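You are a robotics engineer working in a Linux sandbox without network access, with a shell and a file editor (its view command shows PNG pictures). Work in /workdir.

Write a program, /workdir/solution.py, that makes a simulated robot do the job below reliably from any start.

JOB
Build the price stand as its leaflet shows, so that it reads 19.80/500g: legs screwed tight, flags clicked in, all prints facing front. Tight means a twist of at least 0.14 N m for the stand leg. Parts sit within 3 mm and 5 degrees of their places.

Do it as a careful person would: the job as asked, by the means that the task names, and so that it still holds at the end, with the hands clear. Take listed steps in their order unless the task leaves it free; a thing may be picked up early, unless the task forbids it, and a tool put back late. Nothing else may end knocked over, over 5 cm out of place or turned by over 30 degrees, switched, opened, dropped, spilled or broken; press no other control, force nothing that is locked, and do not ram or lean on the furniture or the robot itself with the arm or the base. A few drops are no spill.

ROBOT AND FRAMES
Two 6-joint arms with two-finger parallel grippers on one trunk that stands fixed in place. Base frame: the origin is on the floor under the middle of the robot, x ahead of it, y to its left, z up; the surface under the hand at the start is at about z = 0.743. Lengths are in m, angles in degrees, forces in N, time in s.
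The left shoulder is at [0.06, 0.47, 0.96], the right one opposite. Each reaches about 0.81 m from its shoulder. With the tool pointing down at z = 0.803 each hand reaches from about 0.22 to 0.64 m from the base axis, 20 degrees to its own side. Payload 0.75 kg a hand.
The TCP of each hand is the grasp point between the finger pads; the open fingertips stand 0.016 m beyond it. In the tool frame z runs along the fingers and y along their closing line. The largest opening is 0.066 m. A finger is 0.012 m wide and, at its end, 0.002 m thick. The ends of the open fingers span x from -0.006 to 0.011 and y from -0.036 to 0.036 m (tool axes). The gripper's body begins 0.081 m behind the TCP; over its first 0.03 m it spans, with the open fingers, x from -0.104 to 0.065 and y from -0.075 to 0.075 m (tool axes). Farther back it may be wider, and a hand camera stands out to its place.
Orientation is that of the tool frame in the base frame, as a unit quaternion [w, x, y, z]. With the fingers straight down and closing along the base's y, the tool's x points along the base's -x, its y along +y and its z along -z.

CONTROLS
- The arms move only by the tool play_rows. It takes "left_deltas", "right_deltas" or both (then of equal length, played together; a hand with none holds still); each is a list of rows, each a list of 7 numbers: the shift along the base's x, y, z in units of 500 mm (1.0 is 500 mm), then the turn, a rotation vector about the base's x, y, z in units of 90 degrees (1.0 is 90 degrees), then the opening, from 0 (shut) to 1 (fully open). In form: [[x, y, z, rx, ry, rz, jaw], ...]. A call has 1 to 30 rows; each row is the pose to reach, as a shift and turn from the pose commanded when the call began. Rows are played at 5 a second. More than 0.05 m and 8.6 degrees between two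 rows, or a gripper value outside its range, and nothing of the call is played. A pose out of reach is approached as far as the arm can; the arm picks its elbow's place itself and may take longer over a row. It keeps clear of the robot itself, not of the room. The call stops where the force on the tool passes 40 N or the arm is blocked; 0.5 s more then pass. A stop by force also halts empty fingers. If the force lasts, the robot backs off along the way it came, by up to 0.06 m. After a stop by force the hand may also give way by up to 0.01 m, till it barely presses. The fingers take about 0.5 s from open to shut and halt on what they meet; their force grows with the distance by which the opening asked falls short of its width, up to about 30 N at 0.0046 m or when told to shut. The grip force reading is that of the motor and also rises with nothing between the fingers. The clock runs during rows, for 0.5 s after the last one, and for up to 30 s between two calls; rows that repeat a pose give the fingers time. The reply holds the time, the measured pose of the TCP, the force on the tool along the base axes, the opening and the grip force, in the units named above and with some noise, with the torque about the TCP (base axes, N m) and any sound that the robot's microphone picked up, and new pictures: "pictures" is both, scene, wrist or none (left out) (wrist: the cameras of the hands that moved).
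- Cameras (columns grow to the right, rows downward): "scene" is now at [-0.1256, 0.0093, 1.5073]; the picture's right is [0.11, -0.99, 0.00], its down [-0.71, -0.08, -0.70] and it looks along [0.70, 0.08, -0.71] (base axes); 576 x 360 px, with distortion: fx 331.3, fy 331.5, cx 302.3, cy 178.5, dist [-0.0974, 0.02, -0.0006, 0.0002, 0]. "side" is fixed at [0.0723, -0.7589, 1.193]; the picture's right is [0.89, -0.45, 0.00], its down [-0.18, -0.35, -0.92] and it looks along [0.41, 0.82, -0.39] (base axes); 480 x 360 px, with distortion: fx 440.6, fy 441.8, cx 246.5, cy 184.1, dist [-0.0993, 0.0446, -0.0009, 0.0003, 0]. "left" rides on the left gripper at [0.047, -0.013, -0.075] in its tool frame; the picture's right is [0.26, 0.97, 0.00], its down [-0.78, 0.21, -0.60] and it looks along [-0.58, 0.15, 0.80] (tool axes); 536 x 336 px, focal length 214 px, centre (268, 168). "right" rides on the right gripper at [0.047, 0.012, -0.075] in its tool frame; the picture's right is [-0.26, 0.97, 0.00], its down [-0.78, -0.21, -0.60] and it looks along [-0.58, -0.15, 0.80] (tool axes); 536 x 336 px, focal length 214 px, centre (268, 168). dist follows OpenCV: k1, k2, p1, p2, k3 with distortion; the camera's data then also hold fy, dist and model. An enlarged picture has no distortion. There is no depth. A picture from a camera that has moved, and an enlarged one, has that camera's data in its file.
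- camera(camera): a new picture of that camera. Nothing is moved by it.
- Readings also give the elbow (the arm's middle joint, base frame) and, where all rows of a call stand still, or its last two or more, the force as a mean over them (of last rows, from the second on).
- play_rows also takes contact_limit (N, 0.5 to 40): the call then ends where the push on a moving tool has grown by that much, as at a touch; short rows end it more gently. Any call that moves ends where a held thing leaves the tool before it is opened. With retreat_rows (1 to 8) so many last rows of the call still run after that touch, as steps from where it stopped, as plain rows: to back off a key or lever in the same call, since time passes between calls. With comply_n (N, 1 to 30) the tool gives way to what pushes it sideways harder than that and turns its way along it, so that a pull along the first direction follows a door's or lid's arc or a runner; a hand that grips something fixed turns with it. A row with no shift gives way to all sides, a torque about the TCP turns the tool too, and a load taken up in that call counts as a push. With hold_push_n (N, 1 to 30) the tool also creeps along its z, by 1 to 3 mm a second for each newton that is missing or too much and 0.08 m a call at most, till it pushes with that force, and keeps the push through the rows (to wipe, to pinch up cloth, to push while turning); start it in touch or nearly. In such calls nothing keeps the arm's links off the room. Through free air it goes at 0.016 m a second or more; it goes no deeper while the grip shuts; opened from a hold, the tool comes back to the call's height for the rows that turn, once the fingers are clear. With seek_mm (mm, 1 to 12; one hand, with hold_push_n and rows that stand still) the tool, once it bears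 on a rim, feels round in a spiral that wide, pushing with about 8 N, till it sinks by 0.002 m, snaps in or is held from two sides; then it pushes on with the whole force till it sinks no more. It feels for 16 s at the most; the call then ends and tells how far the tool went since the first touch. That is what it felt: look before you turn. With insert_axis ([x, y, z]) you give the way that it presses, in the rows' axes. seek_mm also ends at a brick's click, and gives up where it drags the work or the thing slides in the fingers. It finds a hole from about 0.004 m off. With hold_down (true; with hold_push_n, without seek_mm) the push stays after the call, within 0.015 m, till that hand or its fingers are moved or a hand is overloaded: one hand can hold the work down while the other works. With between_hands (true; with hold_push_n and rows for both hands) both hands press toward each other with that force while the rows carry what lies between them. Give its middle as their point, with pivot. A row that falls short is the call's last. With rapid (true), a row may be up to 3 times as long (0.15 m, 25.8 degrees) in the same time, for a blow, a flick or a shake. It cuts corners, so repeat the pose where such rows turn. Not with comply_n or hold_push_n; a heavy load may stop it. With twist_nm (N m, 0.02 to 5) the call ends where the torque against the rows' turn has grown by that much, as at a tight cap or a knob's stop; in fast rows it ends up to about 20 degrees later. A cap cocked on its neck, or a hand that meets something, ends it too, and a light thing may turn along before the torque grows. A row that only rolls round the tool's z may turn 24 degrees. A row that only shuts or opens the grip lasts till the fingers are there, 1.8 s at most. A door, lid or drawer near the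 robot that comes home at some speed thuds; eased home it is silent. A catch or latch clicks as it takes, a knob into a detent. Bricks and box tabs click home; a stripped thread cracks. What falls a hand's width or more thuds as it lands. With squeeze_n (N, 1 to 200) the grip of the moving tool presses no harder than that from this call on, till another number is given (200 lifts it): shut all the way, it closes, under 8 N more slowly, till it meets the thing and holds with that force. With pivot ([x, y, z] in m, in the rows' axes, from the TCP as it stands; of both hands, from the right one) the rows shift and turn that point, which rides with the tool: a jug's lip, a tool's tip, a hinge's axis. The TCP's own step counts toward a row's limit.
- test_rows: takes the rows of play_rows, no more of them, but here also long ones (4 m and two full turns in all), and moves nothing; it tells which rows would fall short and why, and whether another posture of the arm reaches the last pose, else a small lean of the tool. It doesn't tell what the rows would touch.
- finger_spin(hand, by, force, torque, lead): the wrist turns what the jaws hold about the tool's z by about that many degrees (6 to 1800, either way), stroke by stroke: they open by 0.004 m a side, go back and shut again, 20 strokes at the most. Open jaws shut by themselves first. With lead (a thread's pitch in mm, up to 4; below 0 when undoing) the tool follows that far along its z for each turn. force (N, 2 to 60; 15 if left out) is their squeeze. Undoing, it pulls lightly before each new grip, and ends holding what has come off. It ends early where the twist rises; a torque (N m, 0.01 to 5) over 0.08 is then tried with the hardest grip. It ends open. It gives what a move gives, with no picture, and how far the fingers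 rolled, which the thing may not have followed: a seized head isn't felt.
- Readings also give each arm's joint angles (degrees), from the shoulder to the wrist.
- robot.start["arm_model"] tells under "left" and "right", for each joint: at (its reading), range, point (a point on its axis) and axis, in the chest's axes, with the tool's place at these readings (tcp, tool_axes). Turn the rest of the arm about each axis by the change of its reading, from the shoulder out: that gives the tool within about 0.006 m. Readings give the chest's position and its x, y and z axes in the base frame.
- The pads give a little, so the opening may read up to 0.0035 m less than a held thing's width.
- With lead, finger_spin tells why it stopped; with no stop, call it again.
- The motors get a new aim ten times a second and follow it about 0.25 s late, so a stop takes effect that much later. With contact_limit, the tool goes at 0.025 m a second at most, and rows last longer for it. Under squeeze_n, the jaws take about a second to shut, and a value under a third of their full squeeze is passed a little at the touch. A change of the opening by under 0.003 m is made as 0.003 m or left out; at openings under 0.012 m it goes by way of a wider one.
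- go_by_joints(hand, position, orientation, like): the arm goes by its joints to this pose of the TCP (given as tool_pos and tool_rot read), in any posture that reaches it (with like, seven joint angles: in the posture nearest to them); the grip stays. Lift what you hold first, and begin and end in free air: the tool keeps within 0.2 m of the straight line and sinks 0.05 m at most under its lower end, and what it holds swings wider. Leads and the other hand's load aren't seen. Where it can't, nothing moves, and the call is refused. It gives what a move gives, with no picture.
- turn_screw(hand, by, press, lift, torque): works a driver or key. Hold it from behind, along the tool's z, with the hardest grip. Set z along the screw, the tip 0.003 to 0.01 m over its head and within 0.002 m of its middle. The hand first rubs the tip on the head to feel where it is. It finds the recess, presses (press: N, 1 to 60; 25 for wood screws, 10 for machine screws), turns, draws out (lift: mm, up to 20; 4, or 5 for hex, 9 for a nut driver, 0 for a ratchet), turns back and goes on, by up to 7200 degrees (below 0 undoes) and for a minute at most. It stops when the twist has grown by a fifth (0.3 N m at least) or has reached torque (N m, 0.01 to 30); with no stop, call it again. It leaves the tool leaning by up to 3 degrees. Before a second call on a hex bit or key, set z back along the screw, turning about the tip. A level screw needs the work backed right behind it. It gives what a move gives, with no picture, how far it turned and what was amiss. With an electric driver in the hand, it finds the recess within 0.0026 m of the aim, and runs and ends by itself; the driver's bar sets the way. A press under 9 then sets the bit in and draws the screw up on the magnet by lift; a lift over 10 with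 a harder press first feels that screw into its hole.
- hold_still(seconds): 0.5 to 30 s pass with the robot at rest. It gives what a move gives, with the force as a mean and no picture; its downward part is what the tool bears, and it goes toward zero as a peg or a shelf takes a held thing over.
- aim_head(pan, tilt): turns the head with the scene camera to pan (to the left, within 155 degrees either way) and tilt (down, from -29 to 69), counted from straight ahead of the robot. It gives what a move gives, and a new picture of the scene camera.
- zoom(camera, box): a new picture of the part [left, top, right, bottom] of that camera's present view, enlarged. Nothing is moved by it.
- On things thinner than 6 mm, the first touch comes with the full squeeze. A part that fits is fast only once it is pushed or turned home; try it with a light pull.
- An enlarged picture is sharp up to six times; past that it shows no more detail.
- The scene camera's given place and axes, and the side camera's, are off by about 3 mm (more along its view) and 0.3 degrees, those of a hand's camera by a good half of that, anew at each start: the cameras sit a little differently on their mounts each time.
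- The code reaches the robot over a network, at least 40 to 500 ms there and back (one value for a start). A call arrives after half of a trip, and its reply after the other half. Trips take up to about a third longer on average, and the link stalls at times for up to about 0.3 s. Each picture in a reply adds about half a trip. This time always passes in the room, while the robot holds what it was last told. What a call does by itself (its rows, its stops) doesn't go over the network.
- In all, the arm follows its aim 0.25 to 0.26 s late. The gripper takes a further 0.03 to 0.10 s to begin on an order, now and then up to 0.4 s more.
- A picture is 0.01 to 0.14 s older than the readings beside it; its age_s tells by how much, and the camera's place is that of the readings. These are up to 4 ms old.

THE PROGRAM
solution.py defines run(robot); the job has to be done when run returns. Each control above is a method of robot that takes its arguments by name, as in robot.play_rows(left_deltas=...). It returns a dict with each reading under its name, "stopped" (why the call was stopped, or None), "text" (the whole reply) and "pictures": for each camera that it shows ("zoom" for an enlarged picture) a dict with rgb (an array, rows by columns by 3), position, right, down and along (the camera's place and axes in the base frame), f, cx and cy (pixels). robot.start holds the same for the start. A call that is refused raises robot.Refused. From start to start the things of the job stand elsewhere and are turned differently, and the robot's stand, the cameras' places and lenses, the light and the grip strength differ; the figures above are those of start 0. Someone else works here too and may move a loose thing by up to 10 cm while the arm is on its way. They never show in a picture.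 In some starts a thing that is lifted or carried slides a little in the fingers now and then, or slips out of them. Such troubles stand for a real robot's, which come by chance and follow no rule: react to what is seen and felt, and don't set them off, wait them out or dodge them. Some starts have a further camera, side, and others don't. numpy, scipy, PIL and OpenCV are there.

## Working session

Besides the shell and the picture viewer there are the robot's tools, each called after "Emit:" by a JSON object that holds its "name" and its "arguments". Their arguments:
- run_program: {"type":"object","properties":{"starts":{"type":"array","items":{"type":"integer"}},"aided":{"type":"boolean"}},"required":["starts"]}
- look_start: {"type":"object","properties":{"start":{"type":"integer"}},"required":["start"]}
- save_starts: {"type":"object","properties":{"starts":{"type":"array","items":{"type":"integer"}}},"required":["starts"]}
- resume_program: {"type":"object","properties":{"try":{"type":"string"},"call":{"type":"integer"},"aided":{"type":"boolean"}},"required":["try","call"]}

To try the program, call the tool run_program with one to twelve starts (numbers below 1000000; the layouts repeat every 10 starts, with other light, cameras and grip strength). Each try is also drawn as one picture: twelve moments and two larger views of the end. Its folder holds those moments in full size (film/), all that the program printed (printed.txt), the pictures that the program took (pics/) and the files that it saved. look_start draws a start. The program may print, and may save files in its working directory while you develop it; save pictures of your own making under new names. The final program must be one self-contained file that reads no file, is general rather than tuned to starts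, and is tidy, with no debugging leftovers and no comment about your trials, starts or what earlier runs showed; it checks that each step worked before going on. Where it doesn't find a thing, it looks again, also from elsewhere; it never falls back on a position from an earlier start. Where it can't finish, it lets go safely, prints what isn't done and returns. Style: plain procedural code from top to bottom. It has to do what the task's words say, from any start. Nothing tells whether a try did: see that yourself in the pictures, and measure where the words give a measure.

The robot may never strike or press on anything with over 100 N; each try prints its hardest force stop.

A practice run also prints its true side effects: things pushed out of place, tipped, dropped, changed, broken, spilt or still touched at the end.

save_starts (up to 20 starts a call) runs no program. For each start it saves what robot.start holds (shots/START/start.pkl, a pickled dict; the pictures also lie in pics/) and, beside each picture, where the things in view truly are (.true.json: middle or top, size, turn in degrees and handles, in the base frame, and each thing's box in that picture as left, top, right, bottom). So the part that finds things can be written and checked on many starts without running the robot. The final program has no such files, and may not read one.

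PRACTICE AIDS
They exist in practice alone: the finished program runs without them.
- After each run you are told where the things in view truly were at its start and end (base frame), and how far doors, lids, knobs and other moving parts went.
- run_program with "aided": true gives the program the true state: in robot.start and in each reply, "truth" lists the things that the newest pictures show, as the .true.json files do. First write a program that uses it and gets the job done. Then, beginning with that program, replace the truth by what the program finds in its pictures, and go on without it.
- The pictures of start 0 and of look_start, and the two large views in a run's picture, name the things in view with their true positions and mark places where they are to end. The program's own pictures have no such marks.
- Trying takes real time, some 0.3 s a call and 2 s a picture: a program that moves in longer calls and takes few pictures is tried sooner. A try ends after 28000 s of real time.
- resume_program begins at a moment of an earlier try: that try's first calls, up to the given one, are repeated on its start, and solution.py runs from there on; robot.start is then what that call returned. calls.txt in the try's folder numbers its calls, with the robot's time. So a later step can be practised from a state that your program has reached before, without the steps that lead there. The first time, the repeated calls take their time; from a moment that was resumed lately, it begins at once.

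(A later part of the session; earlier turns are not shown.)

```bash
cd /workdir && cat src/p2.py
```

```text
# ---------------------------------------------------------------------------- what is known
# One Kalman filter holds all uncertain poses as a tree: the robot's base, the errors of its
# joints and cameras, and each part, which hangs on the board, on another part or on a hand.

NODE_LIMIT = 36
FLEX = np.array([0, 0, -0.08, -0.3, -0.3, -0.3]) * DEG
SLACK = np.array([0.5, 0.5, 0.5, 0.12 * DEG, 0.12 * DEG, 0.12 * DEG])
RESTING = np.array([1, 1, 0.03, 0.03 * DEG, 0.03 * DEG, DEG])
LOOSE = np.array([1, 1, 1, DEG, DEG, DEG])
state = {}
nodes = {}
parts = {}
arms = {}


def add_node(name, parent, T):
    drop_node(name)
    first = min(set(range(0, 6 * NODE_LIMIT, 6)) - {n["at"].start for n in nodes.values()})
    nodes[name] = dict(parent=parent, T=T, at=slice(first, first + 6))


def drop_node(name):
    if name in nodes:
        at = nodes.pop(name)["at"]
        state["cov"][at] = state["cov"][:, at] = 0


def frame(name):
    """The pose of a node, and how it moves with the errors in the filter."""
    if name == "board":
        return np.eye(4), np.zeros((6, 6 * NODE_LIMIT))
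    node = nodes[name]
    T, A = frame(node["parent"])
    if "arm" in node:
        frames = links(node["arm"], arms[node["arm"]]["bent"] + node["T"])
        A[:, node["at"]] = adjoint(T) @ jacobian(node["arm"], frames)
        return T @ frames[6], A
    T = T @ node["T"]
    A[:, node["at"]] = adjoint(T)
    return T, A


def where(name):
    return frame(name)[0]


def shape_of(name):
    return SHAPES[parts[name]["kind"]]


def middle(name):
    return apply(where(name), shape_of(name)["centre"])


def loosen(name, spread, axes=None):
    """Adds doubt about a node, along and about the given axes, or else those of the board."""
    axes = pose(middle(name)) if axes is None else axes
    M, at = adjoint(inv(where(name)) @ axes), nodes[name]["at"]
    state["cov"][at, at] += (M * np.square(spread)) @ M.T


def put_part(name, kind, T, spread, parent="board", axes=None):
    add_node(name, parent, inv(where(parent)) @ T)
    parts.setdefault(name, {}).update(kind=kind, lost=False)
    loosen(name, spread, axes)


def drop_part(name):
    for child in [n for n in nodes if nodes[n]["parent"] == name]:
        hang(child, "board")
    drop_node(name)
    parts.pop(name, None)


def hang(name, parent):
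    """Lets a part move with another node from now on."""
    (T, A), (P, B), at = frame(name), frame(parent), nodes[name]["at"]
    M = np.eye(6 * NODE_LIMIT)
    M[at] = adjoint(inv(T)) @ (A - B)
    state["cov"] = M @ state["cov"] @ M.T
    nodes[name].update(parent=parent, T=inv(P) @ T)


def relative(name, other, centre):
    (T, A), (C, B) = frame(name), frame(other)
    return T, C, adjoint(pose(-centre)) @ (A - B)


def doubt(name, other, centre):
    A = relative(name, other, centre)[2]
    return A @ state["cov"] @ A.T


def absorb(name, other, centre, seen, info, pull=np.zeros(6)):
    """Takes in a measurement of one node's pose in the frame of another."""
    moved = np.zeros(6 * NODE_LIMIT)
    for _ in range(2):
        T, C, A = relative(name, other, centre)
        spread = state["cov"] @ A.T
        gain = spread @ np.linalg.inv(np.eye(6) + info @ A @ spread)
        step = gain @ (pull + info @ (between(T, C @ seen, centre) + A @ moved)) - moved
        moved += step
        for node in nodes.values():
            d = step[node["at"]]
            node["T"] = node["T"] + d if "arm" in node else node["T"] @ twist(d)
    cov = state["cov"] - gain @ info @ spread.T
    state["cov"] = (cov + cov.T) / 2


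def note_joints(hand, q):
    """Takes new joint readings; what was learnt about the hand's slack fades as it moves."""
    arm, frames = arms[hand], links(hand, q)
    if "q" in arm:
        moved = np.abs(q - arm["q"]).max() / DEG
        keep = np.exp(-moved / 12) * (1 - 0.2 * min(moved / 0.2, 1))
        node, cov = nodes[hand], state["cov"]
        node["T"] = twist(keep * between(np.eye(4), node["T"], np.zeros(3)))
        cov[node["at"]] *= keep
        cov[:, node["at"]] *= keep
        cov[node["at"], node["at"]] += np.diag((1 - keep ** 2) * SLACK ** 2)
        at = nodes[hand + " joints"]["at"]
        cov[at, at] += np.eye(6) * moved * (0.002 * DEG) ** 2
    arm.update(q=q, bent=q + FLEX * weight_torques(hand, frames))


def read_pose(reply, hand):
    R = Rotation.from_quat(np.roll(reply[hand + "_tool_rot"], -1)).as_matrix()
    return pose(1000 * np.array(reply[hand + "_tool_pos"]), R)


def note(reply):
    """Takes in the readings of a reply; tool pose and joint angles together are the finest."""
    state["reply"] = reply
    for hand in HANDS:
        q = np.radians(np.delete(reply[hand + "_joint angles"], 2))
        frames, T = links(hand, q), read_pose(reply, hand)
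        weights = 0.0006 / np.repeat([0.12, 0.0007], 3)
        J = weights[:, None] * adjoint(pose(-T[:3, 3])) @ jacobian(hand, frames)
        miss = weights * between(frames[6], T, T[:3, 3])
        note_joints(hand, q + np.linalg.solve(J.T @ J + np.eye(6), J.T @ miss))
        arms[hand]["opening"] = 1000 * reply[hand + "_gripper_width"]
    return reply


def camera_pose(picture):
    R = Rotation.from_matrix(np.c_[picture["right"], picture["down"], picture["along"]])
    return pose(1000 * np.array(picture["position"]), R.as_matrix())


def begin(robot):
    """Sets the filter up from the first readings, with the board's place still open."""
    for table in (state, nodes, parts, arms):
        table.clear()
    state.update(robot=robot, cov=np.zeros((6 * NODE_LIMIT,) * 2), lens={}, log=[])
    parts["board"] = dict(kind="board", lost=False)
    add_node("base", "board", np.eye(4))
    for hand in HANDS:
        arms[hand] = dict(jaw=FULL_OPENING, held=None, command=None, bias=np.zeros(6), drag=np.zeros(6))
    note(robot.start)
    for hand in HANDS:
        picture, camera = robot.start["pictures"][hand], hand + " camera"
        state["lens"][camera] = picture
        add_node(hand + " joints", "base", np.zeros(6))
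        nodes[hand + " joints"]["arm"] = hand
        at = nodes[hand + " joints"]["at"]
        state["cov"][at, at] = np.diag(np.radians([0.8, 0.5, 0.5, 2, 2, 2.5]) ** 2)
        add_node(hand, hand + " joints", np.eye(4))
        loosen(hand, SLACK, where(hand))
        add_node(camera, hand, inv(read_pose(robot.start, hand)) @ camera_pose(picture))
        loosen(camera, LOOSE * np.repeat([2.5, 0.25], 3), where(camera))


def note_fixed_camera(name, picture):
    state["lens"][name] = picture
    add_node(name, "base", camera_pose(picture))
    loosen(name, LOOSE * np.array([3.5, 3.5, 6, 0.35, 0.35, 0.35]), where(name))


# ---------------------------------------------------------------------------- solids

def placed_boxes(T, boxes):
    """Boxes as their inverse poses and half sizes."""
    low, high = boxes[:, ::2], boxes[:, 1::2]
    return list(zip(inv(T @ pose((low + high) / 2)), (high - low) / 2))


def solids(without=()):
    return [box for name in parts if name not in without
            for box in placed_boxes(where(name), shape_of(name)["boxes"])]


def true_links(hand, q):
    base = where("base")
    return [base @ T for T in links(hand, q + joint_error(hand))]


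def joint_error(hand):
    return nodes[hand + " joints"]["T"] + arms[hand]["bent"] - arms[hand]["q"]


def robot_balls(hands=HANDS):
    both = [arm_balls(true_links(h, arms[h]["q"]), hand_balls(h, arms[h]["opening"]))
            for h in hands]
    return np.vstack([middles for middles, _ in both]), np.hstack([radii for _, radii in both])


def hidden(points, eye, boxes, balls=None, grow=0.0):
    """Tells for each point whether a box or a ball lies between it and the eye."""
    rays = eye - points
    length = np.linalg.norm(rays, axis=1)
    rays /= length[:, None]
    out = np.zeros(len(points), bool)

    def passes(middles, radii):
        along = rays @ middles.T - (rays * points).sum(1)[:, None]
        reach = np.clip(along, 0, length[:, None])
        square = (middles ** 2).sum(1) - 2 * points @ middles.T + (points ** 2).sum(1)[:, None]
        return square - reach * (2 * along - reach) < radii ** 2

    if boxes:
        poses, halves = np.array([T for T, _ in boxes]), np.array([h for _, h in boxes]) + grow
        i, j = np.nonzero(passes(inv(poses)[:, :3, 3], np.linalg.norm(halves, axis=1)))
        start = np.einsum("nij,nj->ni", poses[j, :3, :3], points[i]) + poses[j, :3, 3]
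        way = np.einsum("nij,nj->ni", poses[j, :3, :3], rays[i]) + 1e-12
        mid, span = -start / way, halves[j] / np.abs(way)
        enter, leave = (mid - span).max(1), (mid + span).min(1)
        out[i[np.maximum(enter, 0.3) < np.minimum(leave, length[i])]] = True
    if balls is not None:
        middles, radii = balls
        away = np.linalg.norm(middles - eye, axis=1) > radii + 15
        out |= passes(middles[away], 1.1 * radii[away] + 1.2).any(1)
    return out


# ---------------------------------------------------------------------------- pictures

def project(view, points):
    """Pixel places and depths of points in a view without distortion."""
    c = apply(inv(view["T"]), points)
    depth = np.maximum(c[..., 2:], 1)
    return view["f"] * c[..., :2] / depth + (view["cx"] - 0.5, view["cy"] - 0.5), depth[..., 0]


def in_frame(view, pixels, border=4):
    size = np.array(view["rgb"].shape[1::-1])
    return ((pixels > border) & (pixels < size - 1 - border)).all(-1)


def lens_pixels(camera, points):
    """Where points lie in the camera's own whole picture."""
    lens = state["lens"][camera]
    c = apply(inv(where(camera)), points)
    xy = np.clip(c[:, :2] / np.maximum(c[:, 2:], 1), -1.5, 1.5)
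    k1, k2 = lens.get("dist", (0, 0))[:2]
    r2 = (xy ** 2).sum(1, keepdims=True)
    return lens["f"] * xy * (1 + k1 * r2 + k2 * r2 ** 2) + (lens["cx"], lens["cy"])


def snap(camera, box):
    reply = state["robot"].zoom(camera=camera.split()[0], box=[int(b) for b in box])
    return make_view(camera, reply["pictures"]["zoom"])


def make_view(camera, picture):
    view = {key: picture[key] for key in ("rgb", "f", "cx", "cy")}
    tones = cv2.GaussianBlur(np.sqrt(view["rgb"].astype(np.float32) + 4), (0, 0), 0.7)
    view.update(camera=camera, T=where(camera), tones=tones, balls=robot_balls(), fields={})
    return view


def box_round(camera, points, most=6.0, border=6):
    """The part of a camera's picture that holds the points, enlarged at most so many times."""
    size = np.array(state["lens"][camera]["rgb"].shape[1::-1])
    pixels = np.clip(lens_pixels(camera, points), 0, size)
    low, high = pixels.min(0) - border, pixels.max(0) + border
    half = size / 2 * np.clip(((high - low) / size).max(), 1 / most, 1)
    centre = np.clip((low + high) / 2, half, size - half)
    return np.round(np.r_[centre - half, centre + half])


def sample(image, pixels, border=cv2.BORDER_REPLICATE):
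    flat = pixels.reshape(-1, pixels.shape[-2], 2).astype(np.float32)
    values = cv2.remap(image, flat, None, cv2.INTER_LINEAR, borderMode=border)
    return values.reshape(pixels.shape[:-1] + image.shape[2:])


def edge_field(view, blur):
    """How strongly and in which direction each pixel lies on an edge, spread by a blur."""
    if 0 not in view["fields"]:
        smooth = cv2.GaussianBlur(view["tones"], (0, 0), 0.6)
        gx, gy = (cv2.Sobel(smooth, cv2.CV_32F, *d) / 8 for d in ((1, 0), (0, 1)))
        xx, yy, xy = (gx * gx).sum(2), (gy * gy).sum(2), (gx * gy).sum(2)
        view["fields"][0] = np.dstack([xx - yy, 2 * xy]) / (xx + yy + 0.15 ** 2)[..., None]
    if blur not in view["fields"]:
        view["fields"][blur] = cv2.GaussianBlur(view["fields"][0], (0, 0), blur)
    return view["fields"][blur]


def edge_agreement(view, pixels, tangents, blur):
    field = sample(edge_field(view, blur), pixels, cv2.BORDER_CONSTANT)
    tx, ty = tangents[..., 0], tangents[..., 1]
    return field[..., 0] * (ty * ty - tx * tx) - field[..., 1] * 2 * tx * ty


def seen_edges(view, shape, T, boxes, most=320, balls=True):
    """The edge samples of a shape at pose T that the view shows, in the board's frame."""
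    eye = apply(inv(T), view["T"][:3, 3])
    edges = np.vstack([shape["edges"], limbs(shape["lathes"], eye)])
    toward = unit(eye - edges[:, :3])
    facing = np.einsum("nij,nj->ni", edges[:, 6:].reshape(-1, 2, 3), toward)
    edges = edges[(facing.max(1) > 0.08) & (np.abs((toward * edges[:, 3:6]).sum(1)) < 0.95)]
    edges = np.c_[apply(T, edges[:, :3]),
                  (edges[:, 3:].reshape(-1, 3) @ T[:3, :3].T).reshape(-1, 9)]
    pixels, depth = project(view, edges[:, :3])
    keep = in_frame(view, pixels) & (depth > 15)
    edges, pixels = edges[keep], pixels[keep]
    if len(edges) > 1:
        run = np.cumsum(np.minimum(np.linalg.norm(np.diff(pixels, axis=0), axis=1), 6))
        edges = edges[np.unique(run // max(2.5, run[-1] / most / 1.5), return_index=True)[1]]
    eye = view["T"][:3, 3]
    edges = edges[~hidden(edges[:, :3], eye, placed_boxes(T, shape["cores"]))]
    return edges[~hidden(edges[:, :3], eye, boxes, view["balls"] if balls else None, 0.2)]


def edge_lines(view, edges, centre):
    """Pixels and outward normals of edge samples, and how the pixels move with a twist."""
    points, R = edges[:, :3], view["T"][:3, :3]
    pixels, depth = project(view, points)
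    slope = (pixels + 0.5 - (view["cx"], view["cy"])) / view["f"]
    G = (R.T[:2] - slope[:, :, None] * R[:, 2]) * (view["f"] / depth)[:, None, None]
    tangents = unit(np.einsum("nij,nj->ni", G, edges[:, 3:6]))
    normals = tangents[:, ::-1] * (1, -1)
    outward = np.einsum("ni,nij,nj->n", normals, G, edges[:, 6:9] + edges[:, 9:])
    normals *= np.where(outward < 0, -1, 1)[:, None]
    return pixels, normals, np.concatenate([G, np.cross((points - centre)[:, None], G)], 2)


def nearest_edges(view, pixels, normals, spread):
    """How far along each normal the likeliest edge lies, and its strength."""
    steps = np.arange(-int(2 * spread) - 3, int(2 * spread) + 4)
    across = pixels[:, None] + steps[:, None] * normals[:, None]
    along = (normals[:, ::-1] * (1, -1))[:, None]
    tones = sum(sample(view["tones"], across + k * along) for k in (-1.5, 0, 1.5)) / 3
    slope = np.linalg.norm(tones[:, 2:] - tones[:, :-2], axis=2) / 2
    a, b, c = slope[:, :-2], slope[:, 1:-1], slope[:, 2:]
    steps = steps[2:-2]
    score = ((b >= a) & (b > c) & (b > 0.06)) * np.sqrt(np.minimum(b, 1))
    score = score * np.exp(-0.5 * (steps / spread) ** 2)
    best = (np.arange(len(pixels)), score.argmax(1))
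    a, b, c = a[best], b[best], c[best]
    shift = steps[best[1]] + 0.5 * (a - c) / np.minimum(a - 2 * b + c, -1e-6)
    return np.where(score[best] > 0, shift, 9), np.where(score[best] > 0, b, 0)


def search(score, mean, cov, rounds=6, count=500):
    """Narrows a cloud of guesses down to the best; score also gets the cloud's covariance."""
    weights = np.linspace(1, 0.1, 20) ** 2
    for k in range(rounds):
        values, axes = np.linalg.eigh(cov)
        noise = rng.standard_normal((count * (3 if k == 0 else 1), len(mean)))
        guesses = mean + (noise * np.sqrt(np.maximum(values, 0))) @ axes.T
        best = guesses[np.argsort(-score(guesses, cov))[:20]]
        mean, cov = weights @ best / weights.sum(), np.cov(best.T) + 0.1 * cov
    return mean


def pixel_spread(J, cov):
    return np.sqrt(np.median(np.einsum("nij,jk,nik->n", J, cov, J)))


def fit_edges(views, shape, T, centre, prior, boxes, balls=True):
    """Moves a shape from pose T onto its edges in the views, within a prior about the centre."""
    def edges_at(d):
        found = [(v, seen_edges(v, shape, twist(d, centre) @ T, boxes, balls=balls)) for v in views]
        return [(v, edges) for v, edges in found if len(edges) >= 8]

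    def lines_at(d):
        M = twist(d, centre) @ inv(twist(listed, centre))
        return [(v, *edge_lines(v, np.c_[apply(M, e[:, :3]), e[:, 3:]], centre + d[:3]))
                for v, e in shown]

    def score(guesses, cov):
        total = 0
        for view, pixels, normals, J in lines:
            k = slice(None, None, 1 + len(pixels) * len(lines) // 260)
            blur = float(np.clip(2 ** round(np.log2(pixel_spread(J, cov) / 6 + 0.01)), 1, 8))
            moved = pixels[k] + (J[k] @ (guesses - d).T).transpose(2, 0, 1)
            total = total + edge_agreement(view, moved, normals[k, ::-1] * (1, -1), blur).mean(1)
        return total / len(lines) - 0.002 * (guesses @ stiffness * guesses).sum(1)

    d = listed = np.zeros(6)
    stiffness = np.linalg.inv(prior + np.diag((1e-3 * LOOSE) ** 2))
    shown = edges_at(d)
    if sum(len(edges) for _, edges in shown) < 20:
        return None
    lines = lines_at(d)
    spread = max(pixel_spread(J, prior) for *_, J in lines)
    for share in (1, 0.3):
        if spread * share > 2.5:
            d = listed = search(score, d, prior * share ** 2)
            shown = edges_at(d)
            if not shown:
                return None
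            lines = lines_at(d)
    for reach in (3, 2, 1.5, 1.2, 1.2)[0 if spread > 1.5 else 2:]:
        rows, shifts, strengths = [], [], []
        for view, pixels, normals, J in lines_at(d):
            shift, strength = nearest_edges(view, pixels, normals, reach)
            rows.append(np.c_[np.einsum("ni,nij->nj", normals, J), np.ones(len(J))])
            shifts.append(shift)
            strengths.append(strength)
        J, shift, strength = np.vstack(rows), np.hstack(shifts), np.hstack(strengths)
        trust = np.minimum(strength / 0.4, 1) * min(2.0, 120 * len(rows) / len(J))
        step = np.zeros(7)
        for _ in range(3):
            weights = trust / (1 + ((shift - J @ step) / (0.6 * reach)) ** 2)
            H, g = (J.T * weights) @ J, (J.T * weights) @ shift
            H[6, 6] += 1 / 0.35 ** 2
            info, pull = H[:6, :6] - np.outer(H[6, :6], H[6, :6]) / H[6, 6], g[:6] - H[6, :6] * g[6] / H[6, 6]
            step[:6] = np.linalg.solve(info + stiffness, pull - stiffness @ d)
            step[6] = (g[6] - H[6, :6] @ step[:6]) / H[6, 6]
        d = d + step[:6]
    close = (np.abs(shift - J @ step) < 1.2) & (strength > 0)
    K = J[:, :3]
    few = np.eye(3) * (K ** 2).sum() * (0.01 + 3 / len(K))
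    weakest = np.linalg.eigvals(np.linalg.solve(K.T @ K + few, K[close].T @ K[close] + few)).real.min()
    floor = np.diag(np.repeat([0.08, 0.1 / min(shape["radius"], 150)], 3) ** 2)
    soften = np.linalg.inv(np.eye(6) + info @ floor)
    return dict(T=twist(d, centre) @ T, info=soften @ info, pull=soften @ (pull - info @ step[:6]),
                support=min(close.mean(), weakest + 0.1), count=len(close), surprise=d @ stiffness @ d)


def track(view, name):
    """Fits a part to a view. Returns the share of its edges found, or None if it hardly shows."""
    camera, shape, boxes = view["camera"], shape_of(name), solids([name])
    view["T"], T = where(camera), where(name)
    centre = middle(name)
    fit = fit_edges([view], shape, T, centre, doubt(name, camera, centre), boxes)
    if fit is None:
        return None
    if (fit["support"] < 0.75 or fit["surprise"] > 20) and name != "board":
        spread = LOOSE * (2.5, 2.5, 2.5, 3, 3, 3) if held(name) else RESTING * (3, 3, 10, 10, 10, 3)
        prior = doubt(name, camera, centre) + np.diag(spread ** 2)
        again = fit_edges([view], shape, T, centre, prior, boxes)
        if again and again["support"] > 0.7 and (again["support"] > fit["support"] + 0.15
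                                                 or fit["surprise"] > 20):
            loosen(name, spread)
            fit = again
    if fit["support"] > 0.55 and fit["surprise"] < 30:
        absorb(name, camera, centre, inv(view["T"]) @ fit["T"], fit["info"], fit["pull"])
        view["T"] = where(camera)
    return fit


def held(name):
    return nodes[name]["parent"] in HANDS


def track_all(view, first=()):
    """Fits the board and all parts that a view shows, the surest first."""
    fits = {}
    view["balls"] = robot_balls()
    for name in sorted(parts, key=lambda n: (n != "board", n in first, -shape_of(n)["radius"])):
        pixels, depth = project(view, apply(where(name), shape_of(name)["corners"]))
        size = view["rgb"].shape[1::-1]
        shows = depth.max() > 20 and (pixels.max(0) > 0).all() and (pixels.min(0) < size).all()
        if shows and not parts[name]["lost"]:
            fit = track(view, name)
            if fit:
                fits[name] = fit
    return fits


def finger_shape(opening):
    outline = (((7.26, 4.31, 16.82), (15.53, 21.38, -23.51)),
               ((-2.27, 0.61, 15.77), (-19.16, 5.3, -31)),
               ((6.99, 0.51, 16.36), (-2.49, 0.48, 15.89)))
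    edges = [line(*((np.array(ends) + (0, opening / 2, 0)) * (1, s, 1)), -EZ, out * (1, s, 1))
             for s in (-1, 1) for ends, out in zip(outline, (EY, -EY, 2 * EZ))]
    return make_shape(edges, [(0, 2, 0, 2, -100, -98)])


def calibrate_mount(hand):
    """Finds how the hand's camera sits, from the outlines of the open fingers."""
    camera, shape = hand + " camera", finger_shape(arms[hand]["opening"])
    for _ in range(2):
        points = apply(where(hand), shape["edges"][:, :3])
        view = snap(camera, box_round(camera, points))
        T = where(hand)
        fit = fit_edges([view], shape, T, T[:3, 3], doubt(hand, camera, T[:3, 3]), [], False)
        if fit and fit["support"] > 0.6:
            absorb(hand, camera, T[:3, 3], inv(view["T"]) @ fit["T"], fit["info"], fit["pull"])
            return fit
    return None
```

```bash
cd /workdir && cat src/p3.py src/p4.py src/p5.py
```

```text
# ---------------------------------------------------------------------------- room and reach

def gaps(middles, radii, boxes):
    """For each set of balls, its least distance from the boxes, up to 30 mm."""
    points = middles.reshape(-1, 3)
    radius = np.tile(radii, len(middles))
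    low, high = (points.T - radius - 30).copy(), (points.T + radius + 30).copy()
    least = np.full(len(points), 30.0)
    outer = low.min(1), high.max(1)
    for T, half in boxes:
        centre, reach = -T[:3, 3] @ T[:3, :3], half @ np.abs(T[:3, :3])
        a, b = centre - reach, centre + reach
        if (a < outer[1]).all() and (b > outer[0]).all():
            k = np.flatnonzero((low[2] < b[2]) & (low[1] < b[1]) & (high[1] > a[1])
                               & (low[0] < b[0]) & (high[0] > a[0]))
            beyond = np.maximum(np.abs(apply(T, points[k])) - half, 0)
            least[k] = np.minimum(least[k], np.sqrt((beyond ** 2).sum(1)) - radius[k])
    return least.reshape(len(middles), -1).min(1)


def obstacles(without=()):
    return solids(without) + placed_boxes(np.eye(4), SURROUNDINGS)


def part_balls(shape):
    """Balls that cover a shape, for carrying it."""
    balls = []
    for box in shape["boxes"]:
        low, high = box[::2], box[1::2]
        r = max((high - low).min() / 2, (high - low).max() / 30)
        grid = [np.linspace(a + r, b - r, int((b - a) / (1.6 * r)) + 1) if b - a > 2.1 * r
                else [(a + b) / 2] for a, b in zip(low, high)]
        balls += [(x, y, z, 1.2 * r) for x in grid[0] for y in grid[1] for z in grid[2]]
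    return np.array(balls)


def tool_balls(hand, opening, load=None):
    """The balls of a hand with a margin round its body, and those of what it carries."""
    balls = hand_balls(hand, opening)
    balls[:, 3] += np.clip((-balls[:, 2] - 20) / 20, 0, 3)
    if load:
        carried = part_balls(shape_of(load))
        carried[:, :3] = apply(nodes[load]["T"], carried[:, :3])
        balls = np.vstack([balls, carried])
    return balls


def clearance(hand, q, balls, boxes, other_arm=True):
    middles, radii = arm_balls(true_links(hand, q), balls)
    least = gaps(middles, radii, boxes)
    if other_arm:
        others, sizes = robot_balls([OTHER[hand]])
        big, near = radii > 5, sizes > 5
        near &= (np.abs(others - middles.mean((0, 1))) < np.ptp(middles, axis=(0, 1)) + 150).all(1)
        for other, size in zip(others[near], sizes[near]):
            apart = np.linalg.norm(middles[:, big] - other, axis=2) - radii[big] - size - 10
            least = np.minimum(least, apart.min(1))
    return least


def joints_at(hand, T):
    """The joint readings at which the hand truly has this pose."""
    return joints_for(hand, inv(where("base")) @ T) - joint_error(hand)


def tool_at(hand, q):
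    return true_links(hand, q)[6]


def stretch(hand, a, b, balls, boxes):
    """Postures along a straight way in joint space, with their travel and clearance."""
    count = int(np.abs(b - a) @ (600, 600, 450, 220, 260, 120) / 7) + 2
    q = np.linspace(a, b, count)
    T = links(hand, q)[6]
    corners = apply(T, [(0, 0, 30), (-100, 0, -110), (0, 70, -85), (0, -70, -85)])
    travel = np.r_[0, np.cumsum(np.linalg.norm(np.diff(corners, axis=0), axis=2).max(1))]
    return q, travel, clearance(hand, q, balls, boxes)


def route(hand, goal, balls, boxes):
    """A free way to a posture, straight or by way of higher postures; None if there is none."""
    start = arms[hand]["q"]
    ends = clearance(hand, np.array([start, goal]), balls, boxes)

    def free(a, b, first=30, last=30):
        q, travel, room = stretch(hand, a, b, balls, boxes)
        need = np.minimum(first - 1.5 + 0.1 * travel, last - 1.5 + 0.1 * (travel[-1] - travel))
        return (q, room) if (room >= np.minimum(need, 14)).all() else None

    def above(q, count):
        T = tool_at(hand, q)
        inward = unit((apply(where("base"), shoulder(hand)) - T[:3, 3]) * (1, 1, 0))
        height = np.linspace(15, 230, count)[:, None]
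        shifts = height * (EZ + inward * rng.uniform(0, 1, (count, 1)) ** 2
                           + rng.normal(0, 0.25, (count, 3)) * (1, 1, 0))
        postures = joints_at(hand, pose(shifts) @ T)
        return postures[joint_room(postures) > -3 * DEG]

    direct = free(start, goal, *ends)
    if direct:
        return [direct]
    for count in (12, 40):
        outs = [(start, None)] + [(q, free(start, q, first=ends[0])) for q in above(start, count)]
        ins = [(goal, None)] + [(q, free(q, goal, last=ends[1])) for q in above(goal, count)]
        outs, ins = ([way for k, way in enumerate(ways) if k == 0 or way[1]] for ways in (outs, ins))
        pairs = [(np.abs(a[0] - start)[:3].sum() + np.abs(b[0] - goal)[:3].sum(), i, j)
                 for i, a in enumerate(outs) for j, b in enumerate(ins) if i or j]
        pairs.sort()
        for _, i, j in pairs[::1 + len(pairs) // 60]:
            across = free(outs[i][0], ins[j][0], 30 if i else ends[0], 30 if j else ends[1])
            if across:
                return [way for way in (outs[i][1], across, ins[j][1]) if way]
    return None


# ---------------------------------------------------------------------------- moving
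# The servos are soft and have friction, so each command leads its posture by the expected
# sag and drag, and a move ends with the command where the joints do not creep.

SAG = np.array([0, -0.162, -0.15, -0.7, -0.05, -1.8]) * DEG
DRAG = np.array([0.15, 0.2, 0.25, 0.12, 0.1, 0.1]) * DEG
LOAD_DRAG = np.array([0, 0.085, 0.03, 0, 0, 0]) * DEG
STIFFNESS = np.array([43, 265, 227, 10, 37, 10.4])


def command_for(hand, q, direction=0.0, force=np.zeros(3)):
    """The commanded tool pose that holds a posture, drags it along or pushes with a force."""
    arm, frames = arms[hand], links(hand, q)
    torque = weight_torques(hand, frames)
    push = joint_torques(hand, frames, [(5, frames[6][:3, 3], force @ where("base")[:3, :3])])
    drag = DRAG + LOAD_DRAG * np.abs(torque) + arm["drag"]
    return links(hand, q + SAG * torque + arm["bias"] + direction * drag + push / STIFFNESS)[6]


def take_command(hand):
    """Gives a hand a known command where it stands; after a stop the command is not known."""
    robot, arm = state["robot"], arms[hand]
    arm["command"] = T = command_for(hand, arm["q"])
    try:
        note(robot.go_by_joints(hand=hand, position=list(T[:3, 3] / 1000), orientation=list(
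            np.roll(Rotation.from_matrix(T[:3, :3]).as_quat(), 1))))
    except robot.Refused:
        print("REFUSED")


def send(commands, **options):
    """Plays each hand's commanded poses as rows. Returns why the robot stopped, or None."""
    for hand in commands:
        if arms[hand]["command"] is None:
            take_command(hand)
    hands, queue = list(commands), list(np.stack(list(commands.values()), 1))
    while queue:
        rows, first = [], np.array([arms[hand]["command"] for hand in hands])
        last = first
        while queue and len(rows) < 30 and angle(inv(first) @ last).max() < 150 * DEG:
            d = np.array([between(A, B, A[:3, 3]) for A, B in zip(last, queue[0])])
            part = (np.linalg.norm(d.reshape(-1, 2, 3), axis=2) / (48, 8.3 * DEG)).max()
            last = queue.pop(0) if part <= 1 else twist(d / np.ceil(part), last[:, :3, 3]) @ last
            rows.append([np.r_[between(A, B, A[:3, 3]) / np.repeat([500, 90 * DEG], 3),
                               arms[hand]["jaw"] / FULL_OPENING].tolist()
                         for hand, A, B in zip(hands, first, last)])
        deltas = {hand + "_deltas": list(own) for hand, own in zip(hands, zip(*rows))}
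        reply = note(state["robot"].play_rows(**deltas, pictures="none", **options))
        for hand, T in zip(hands, last):
            arms[hand]["command"] = T
        if reply["stopped"]:
            for hand in HANDS:
                arms[hand]["command"] = None
            return reply["stopped"]
    return None


def follow(hand, postures, learn=True):
    """Goes through postures, one a row, and comes to rest in the last."""
    arm = arms[hand]
    steps = np.diff(np.vstack([arm["q"], postures]), axis=0)
    directions = np.clip(steps / (0.05 * DEG), -1, 1)
    commands = [command_for(hand, q, d) for q, d in zip(postures, directions)]
    stopped = send({hand: commands + [commands[-1]] * 2 + [command_for(hand, postures[-1])]})
    if learn and not stopped:
        miss = np.clip(postures[-1] - arm["q"], -0.6 * DEG, 0.6 * DEG)
        miss *= np.abs(steps[-3:].sum(0)) > 0.6 * DEG
        arm["bias"] += 0.3 * miss
        arm["drag"] += 0.15 * miss * directions[-1]
    return stopped


def travel(hand, T, without=()):
    """Moves a hand to a pose by a free way, slowly where room is scarce."""
    arm, goal = arms[hand], joints_at(hand, T)
    if joint_room(goal) < -3 * DEG:
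        return False
    balls = tool_balls(hand, arm["opening"] if arm["held"] else arm["jaw"], arm["held"])
    ways = route(hand, goal, balls, obstacles((arm["held"], *without)))
    if ways is None:
        return False
    postures = []
    for q, room in ways:
        T = links(hand, q)[6]
        shift = np.linalg.norm(np.diff(T[:, :3, 3], axis=0), axis=1)
        pace = np.clip(room[1:] * 1.5 - 3, 8, 42)
        rows = np.r_[0, np.cumsum(np.maximum(shift / pace, angle(inv(T[:-1]) @ T[1:]) / (7 * DEG)))]
        part = np.interp(np.linspace(0, rows[-1], int(rows[-1]) + 2)[1:], rows, np.linspace(0, 1, len(q)))
        postures += list(q[0] + part[:, None] * (q[-1] - q[0]))
    return follow(hand, np.array(postures)) is None


def straight(hand, T, pace=6.0):
    """The postures along a straight line from the hand's true pose to another; None if too far."""
    here = where(hand)
    d = between(here, T, here[:3, 3])
    count = int(max(np.linalg.norm(d[:3]) / pace, np.linalg.norm(d[3:]) / (pace * 0.8 * DEG))) + 1
    way = twist(np.linspace(0, d, count + 1)[1:], here[:3, 3]) @ here
    postures = joints_at(hand, way @ inv(nodes[hand]["T"]))
    return postures if (joint_room(postures) > -4 * DEG).all() else None


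def slide(hand, T, pace=6.0, learn=True):
    postures = straight(hand, T, pace)
    return postures is not None and follow(hand, postures, learn) is None


def set_jaw(hand, opening, **options):
    arms[hand]["jaw"] = float(np.clip(opening, 0, FULL_OPENING))
    return send({hand: [command_for(hand, arms[hand]["q"])] * 3}, **options)


def park(hand):
    """Takes a hand to its own side, out of the other's way and of the head's view."""
    spot = where("base") @ pose((270, 430 * SIDE[hand], 1090)) @ turn(EY, 180 * DEG)
    there = np.linalg.norm(where(hand)[:3, 3] - spot[:3, 3]) < 20
    return there or bool(arms[hand]["held"]) or travel(hand, spot)


# ---------------------------------------------------------------------------- choosing grasps

LIFT, BACK_OFF, FINGER_GAP = 35.0, 45.0, 4.5


def grasp_table(kind):
    """All grasps of a kind of part, as tool poses in its frame with their width and cost."""
    if kind.startswith("tile"):
        width = float(kind[4:])
        grips = [(EX, 10, (0, 0, 18), 2, 0), (EX, 10, (0, 0, 0), 4, 2),
                 (EY, width, (0, 0, 17), 3, 0.3), (EY, width, (0, 0, 17), 0, 0.8),
                 (EY, width, (0, 0, 0), 3, 0.6), (EY, width, (0, 0, 0), 0, 1.1),
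                 (EZ, 56, (0, 0, 0), 3, 1.5), (EZ, 56, (0, 0, 0), 0, 2)]
    elif kind == "leg":
        grips = [(EY, 18, (0, 0, 35), 5, 0)]
    elif kind == "rail":
        grips = [(EX, 38, (0, y, 24), 3, abs(y) / 6) for y in (0, -15, 15, -30, 30)]
    elif kind == "card":
        spots = [(0, 111)] + [(s * y, z) for s in (-1, 1)
                              for y, z in ((25, 111), (50, 111), (80, 111), (80, 80))]
        grips = [(EX, 5, (0, y, z), 2, abs(y) / 30) for y, z in spots]
    else:
        grips = [(EX, 5, (0, 0, 118), 5, 0)]
    poses, widths, costs = [], [], []
    for axis, width, point, depth, cost in grips:
        for z in rot(np.outer(np.arange(0, 360, 10) * DEG, axis)) @ np.roll(axis, 1):
            for y in (axis, -axis):
                R = np.c_[np.cross(y, z), y, z]
                poses.append(pose(point + depth * z - R @ FINGERTIP, R))
                widths.append(width)
                costs.append(cost)
    poses = np.array(poses)
    own = placed_boxes(np.eye(4), SHAPES[kind]["boxes"])
    keep = gaps(apply(poses, PALM_BALLS[:, :3]), PALM_BALLS[:, 3], own) > 4
    return dict(T=poses[keep], width=np.array(widths)[keep], cost=np.array(costs)[keep])


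GRASPS = {kind: grasp_table(kind) for kind in SHAPES if kind not in ("board", "foot")}


def alike(kind, T):
    """The poses that make no difference to a part's job: a leg may be turned about its axis."""
    if kind != "leg":
        return T[None]
    level = np.arctan2(-T[2, 0], T[2, 1]) + np.pi / 2 if abs(T[2, 2]) < 0.7 else 0
    return T @ turn(EZ, level + np.arange(0, 360, 15 if abs(T[2, 2]) > 0.7 else 180) * DEG)


def stance_costs(hand, T, widths, boxes):
    """What it costs to come to these tool poses open and to rise from them; inf if it cannot."""
    cost = np.full(len(T), np.inf)
    k = np.flatnonzero(T[:, 2, 2] < 0.2)
    if len(k) == 0:
        return cost
    q = joints_at(hand, np.stack([T[k], T[k] @ up(-BACK_OFF / 3), T[k] @ up(-BACK_OFF),
                                  up(LIFT) @ T[k]]))
    room = joint_room(q).min(0)
    smooth = np.nan_to_num(np.ptp(q, axis=0).max(1), nan=9) < 40 * DEG
    k, q, room = k[(room > 0) & smooth], q[:, (room > 0) & smooth], room[(room > 0) & smooth]
    for width in np.unique(widths[k]):
        balls = tool_balls(hand, min(width + 2 * FINGER_GAP, FULL_OPENING))
        i = np.flatnonzero(widths[k] == width)
        gap = np.full(len(i), 30.0)
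        for stage in q:
            if len(i):
                gap = np.minimum(gap, clearance(hand, stage[i], balls, boxes, False))
                i, gap = i[gap > 0.3], gap[gap > 0.3]
        tilt = np.arccos(np.clip(-T[k[i], 2, 2], -1, 1))
        cost[k[i]] = (3 * np.maximum(1 - gap / 7, 0) ** 2 + (tilt / (70 * DEG)) ** 2
                      + 1.5 * np.maximum(1 - room[i] / (20 * DEG), 0) ** 2)
    return cost


def grasp_costs(kind, T, boxes, wanted=None, skews=(0,)):
    """Cost and tool pose of each hand's grasps of a part at pose T. A skewed grasp meets the
    part at an angle, and the part swings square as it is lifted."""
    table, skews = GRASPS[kind], np.array(skews)
    leans = twist(np.outer(skews * DEG, np.r_[0, 0, 0, EX]), FINGERTIP - 4 * EZ)
    cost = np.full((2, len(table["T"])), np.inf)
    tools, squares = np.zeros((2,) + cost.shape + (4, 4))
    for h, hand in enumerate(HANDS):
        k = np.arange(cost.shape[1]) if wanted is None else np.flatnonzero(wanted[h])
        if len(k):
            square = alike(kind, T)[None] @ table["T"][k, None]
            options = (square[:, :, None] @ leans).reshape(len(k), -1, 4, 4)
            widths = np.repeat(table["width"][k], options.shape[1])
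            costs = stance_costs(hand, options.reshape(-1, 4, 4), widths, boxes)
            costs = (costs.reshape(len(k), -1, len(skews)) + np.abs(skews) / 5).reshape(len(k), -1)
            best, each = costs.argmin(1), np.arange(len(k))
            cost[h, k] = costs[each, best] + table["cost"][k] / 2
            tools[h, k], squares[h, k] = options[each, best], square[each, best // len(skews)]
    return cost, tools, squares


def resting_poses(kind):
    """The ways a part can be set down on the origin."""
    if kind.startswith("tile"):
        ways = [(up(28), 30), (up(5) @ turn(EY, 90 * DEG), 45), (up(5) @ turn(EY, -90 * DEG), 45)]
    elif kind == "leg":
        ways = [(np.eye(4), 360), (pose((-30, 0, 13.9)) @ turn(EY, 96.6 * DEG), 45)]
    elif kind == "rail":
        ways = [(np.eye(4), 15)]
    else:
        ways = []
    return [turn(EZ, a * DEG) @ T for T, step in ways for a in range(0, 360, step)]


def set_down_places(name, boxes):
    """Poses on the free part of the board where a part can wait to be gripped anew."""
    kind, raised = parts[name]["kind"], [b for b in boxes if (inv(b[0])[2, 3] + b[1].max() > 1)]
    raised = [(T, half) for T, half in raised if -T[:3, 3] @ T[:3, 2] + half @ np.abs(T[:3, 2]) > 1]
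    grid = np.array([(x, y, 6.0) for x in range(-135, 121, 15) for y in range(-170, 171, 10)])
    free = np.minimum(gaps(grid[:, None], np.array([25.0]), raised) + 25, 48)
    spots = []
    for k in np.argsort(-free + 0.03 * grid[:, 0]):
        if free[k] > 24 and all(np.linalg.norm(grid[k] - spot) > 65 for spot in spots):
            spots.append(grid[k])
    poses = np.array([pose(spot * (1, 1, 0)) @ T for spot in spots[:12] for T in resting_poses(kind)])
    if len(poses) == 0:
        return []
    balls = part_balls(SHAPES[kind])
    middles = apply(poses, balls[:, :3])
    return list(poses[(gaps(middles, balls[:, 3], raised) > 6)
                      & (middles[:, :, 0].min(1) > (-230 if kind == "rail" else -153))])


def plan(name, goal, barred=()):
    """The first step of the cheapest way to bring a part to its goal, with at most three
    set-downs: hand, grasp and the pose to put it in. None if there is no way."""
    kind, boxes = parts[name]["kind"], obstacles([name])
    skews = {"leg": (0,), "rail": (0, -10, 10, -18, 18), "card": (0, -7, 7, -14, 14)}.get(kind, (0, -10, 10))
    taking, tools, squares = grasp_costs(kind, where(name), boxes, skews=skews)
    for hand, tool in barred:
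        h = HANDS.index(hand)
        taking[h] += 6 * (angle(inv(tool) @ tools[h]) < 25 * DEG)
    giving = 2 * grasp_costs(kind, goal, boxes)[0]
    total, target = taking + giving, [goal] * taking.size
    if total.min() > 9:
        places = set_down_places(name, boxes)
        wanted = np.isfinite(taking) | np.isfinite(giving)
        costs = [grasp_costs(kind, T, boxes, wanted)[0] for T in places]
        onward = np.array([5 + (cost + giving).min() for cost in costs])
        if places and min(total.min(), (np.min(costs + taking, (1, 2)) + onward).min()) > 20:
            costs = [grasp_costs(kind, T, boxes)[0] for T in places]
            for _ in range(2):
                via = np.min(costs + onward[:, None, None], 0)
                onward = np.minimum(onward, 5 + np.min(costs + via, (1, 2)))
        for T, cost, rest in zip(places, costs, onward):
            better = taking + cost + rest < total
            total = np.where(better, taking + cost + rest, total)
            target = [T if b else old for b, old in zip(better.ravel(), target)]
    if not np.isfinite(total.min()):
        return None
    h, k = np.unravel_index(total.argmin(), total.shape)
    return dict(hand=HANDS[h], grasp=k, tool=tools[h, k], square=squares[h, k], cost=total.min(),
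                width=GRASPS[kind]["width"][k], target=target[total.argmin()],
                final=target[total.argmin()] is goal)


# ---------------------------------------------------------------------------- finding things

def look_from(point, directions, distance):
    """Takes a free hand's camera to a view of a point from one of the directions."""
    options, boxes = [], obstacles()
    for hand in HANDS:
        for k, direction in enumerate(unit(np.array(directions, float))):
            across = unit(np.cross(direction, (0.3, 1, 0.1)))
            eye = pose(point + distance * direction, np.c_[across, np.cross(across, direction), -direction])
            tools = eye @ turn(EZ, np.arange(0, 360, 15) * DEG) @ inv(nodes[hand + " camera"]["T"])
            q = joints_at(hand, tools)
            fine = joint_room(q) > 3 * DEG
            if fine.any() and not arms[hand]["held"]:
                room = clearance(hand, q[fine], tool_balls(hand, FULL_OPENING), boxes, False)
                cost = k + np.abs(q[fine] - arms[hand]["q"]).sum(1) / 8 - SIDE[hand] * point[1] / 200
                options += [(c, hand, T) for c, T, r in zip(cost, tools[fine], room) if r > 20]
    for _, hand, T in sorted(options, key=lambda option: option[0])[:4]:
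        park(OTHER[hand])
        if travel(hand, T):
            return hand + " camera"
    return None
```

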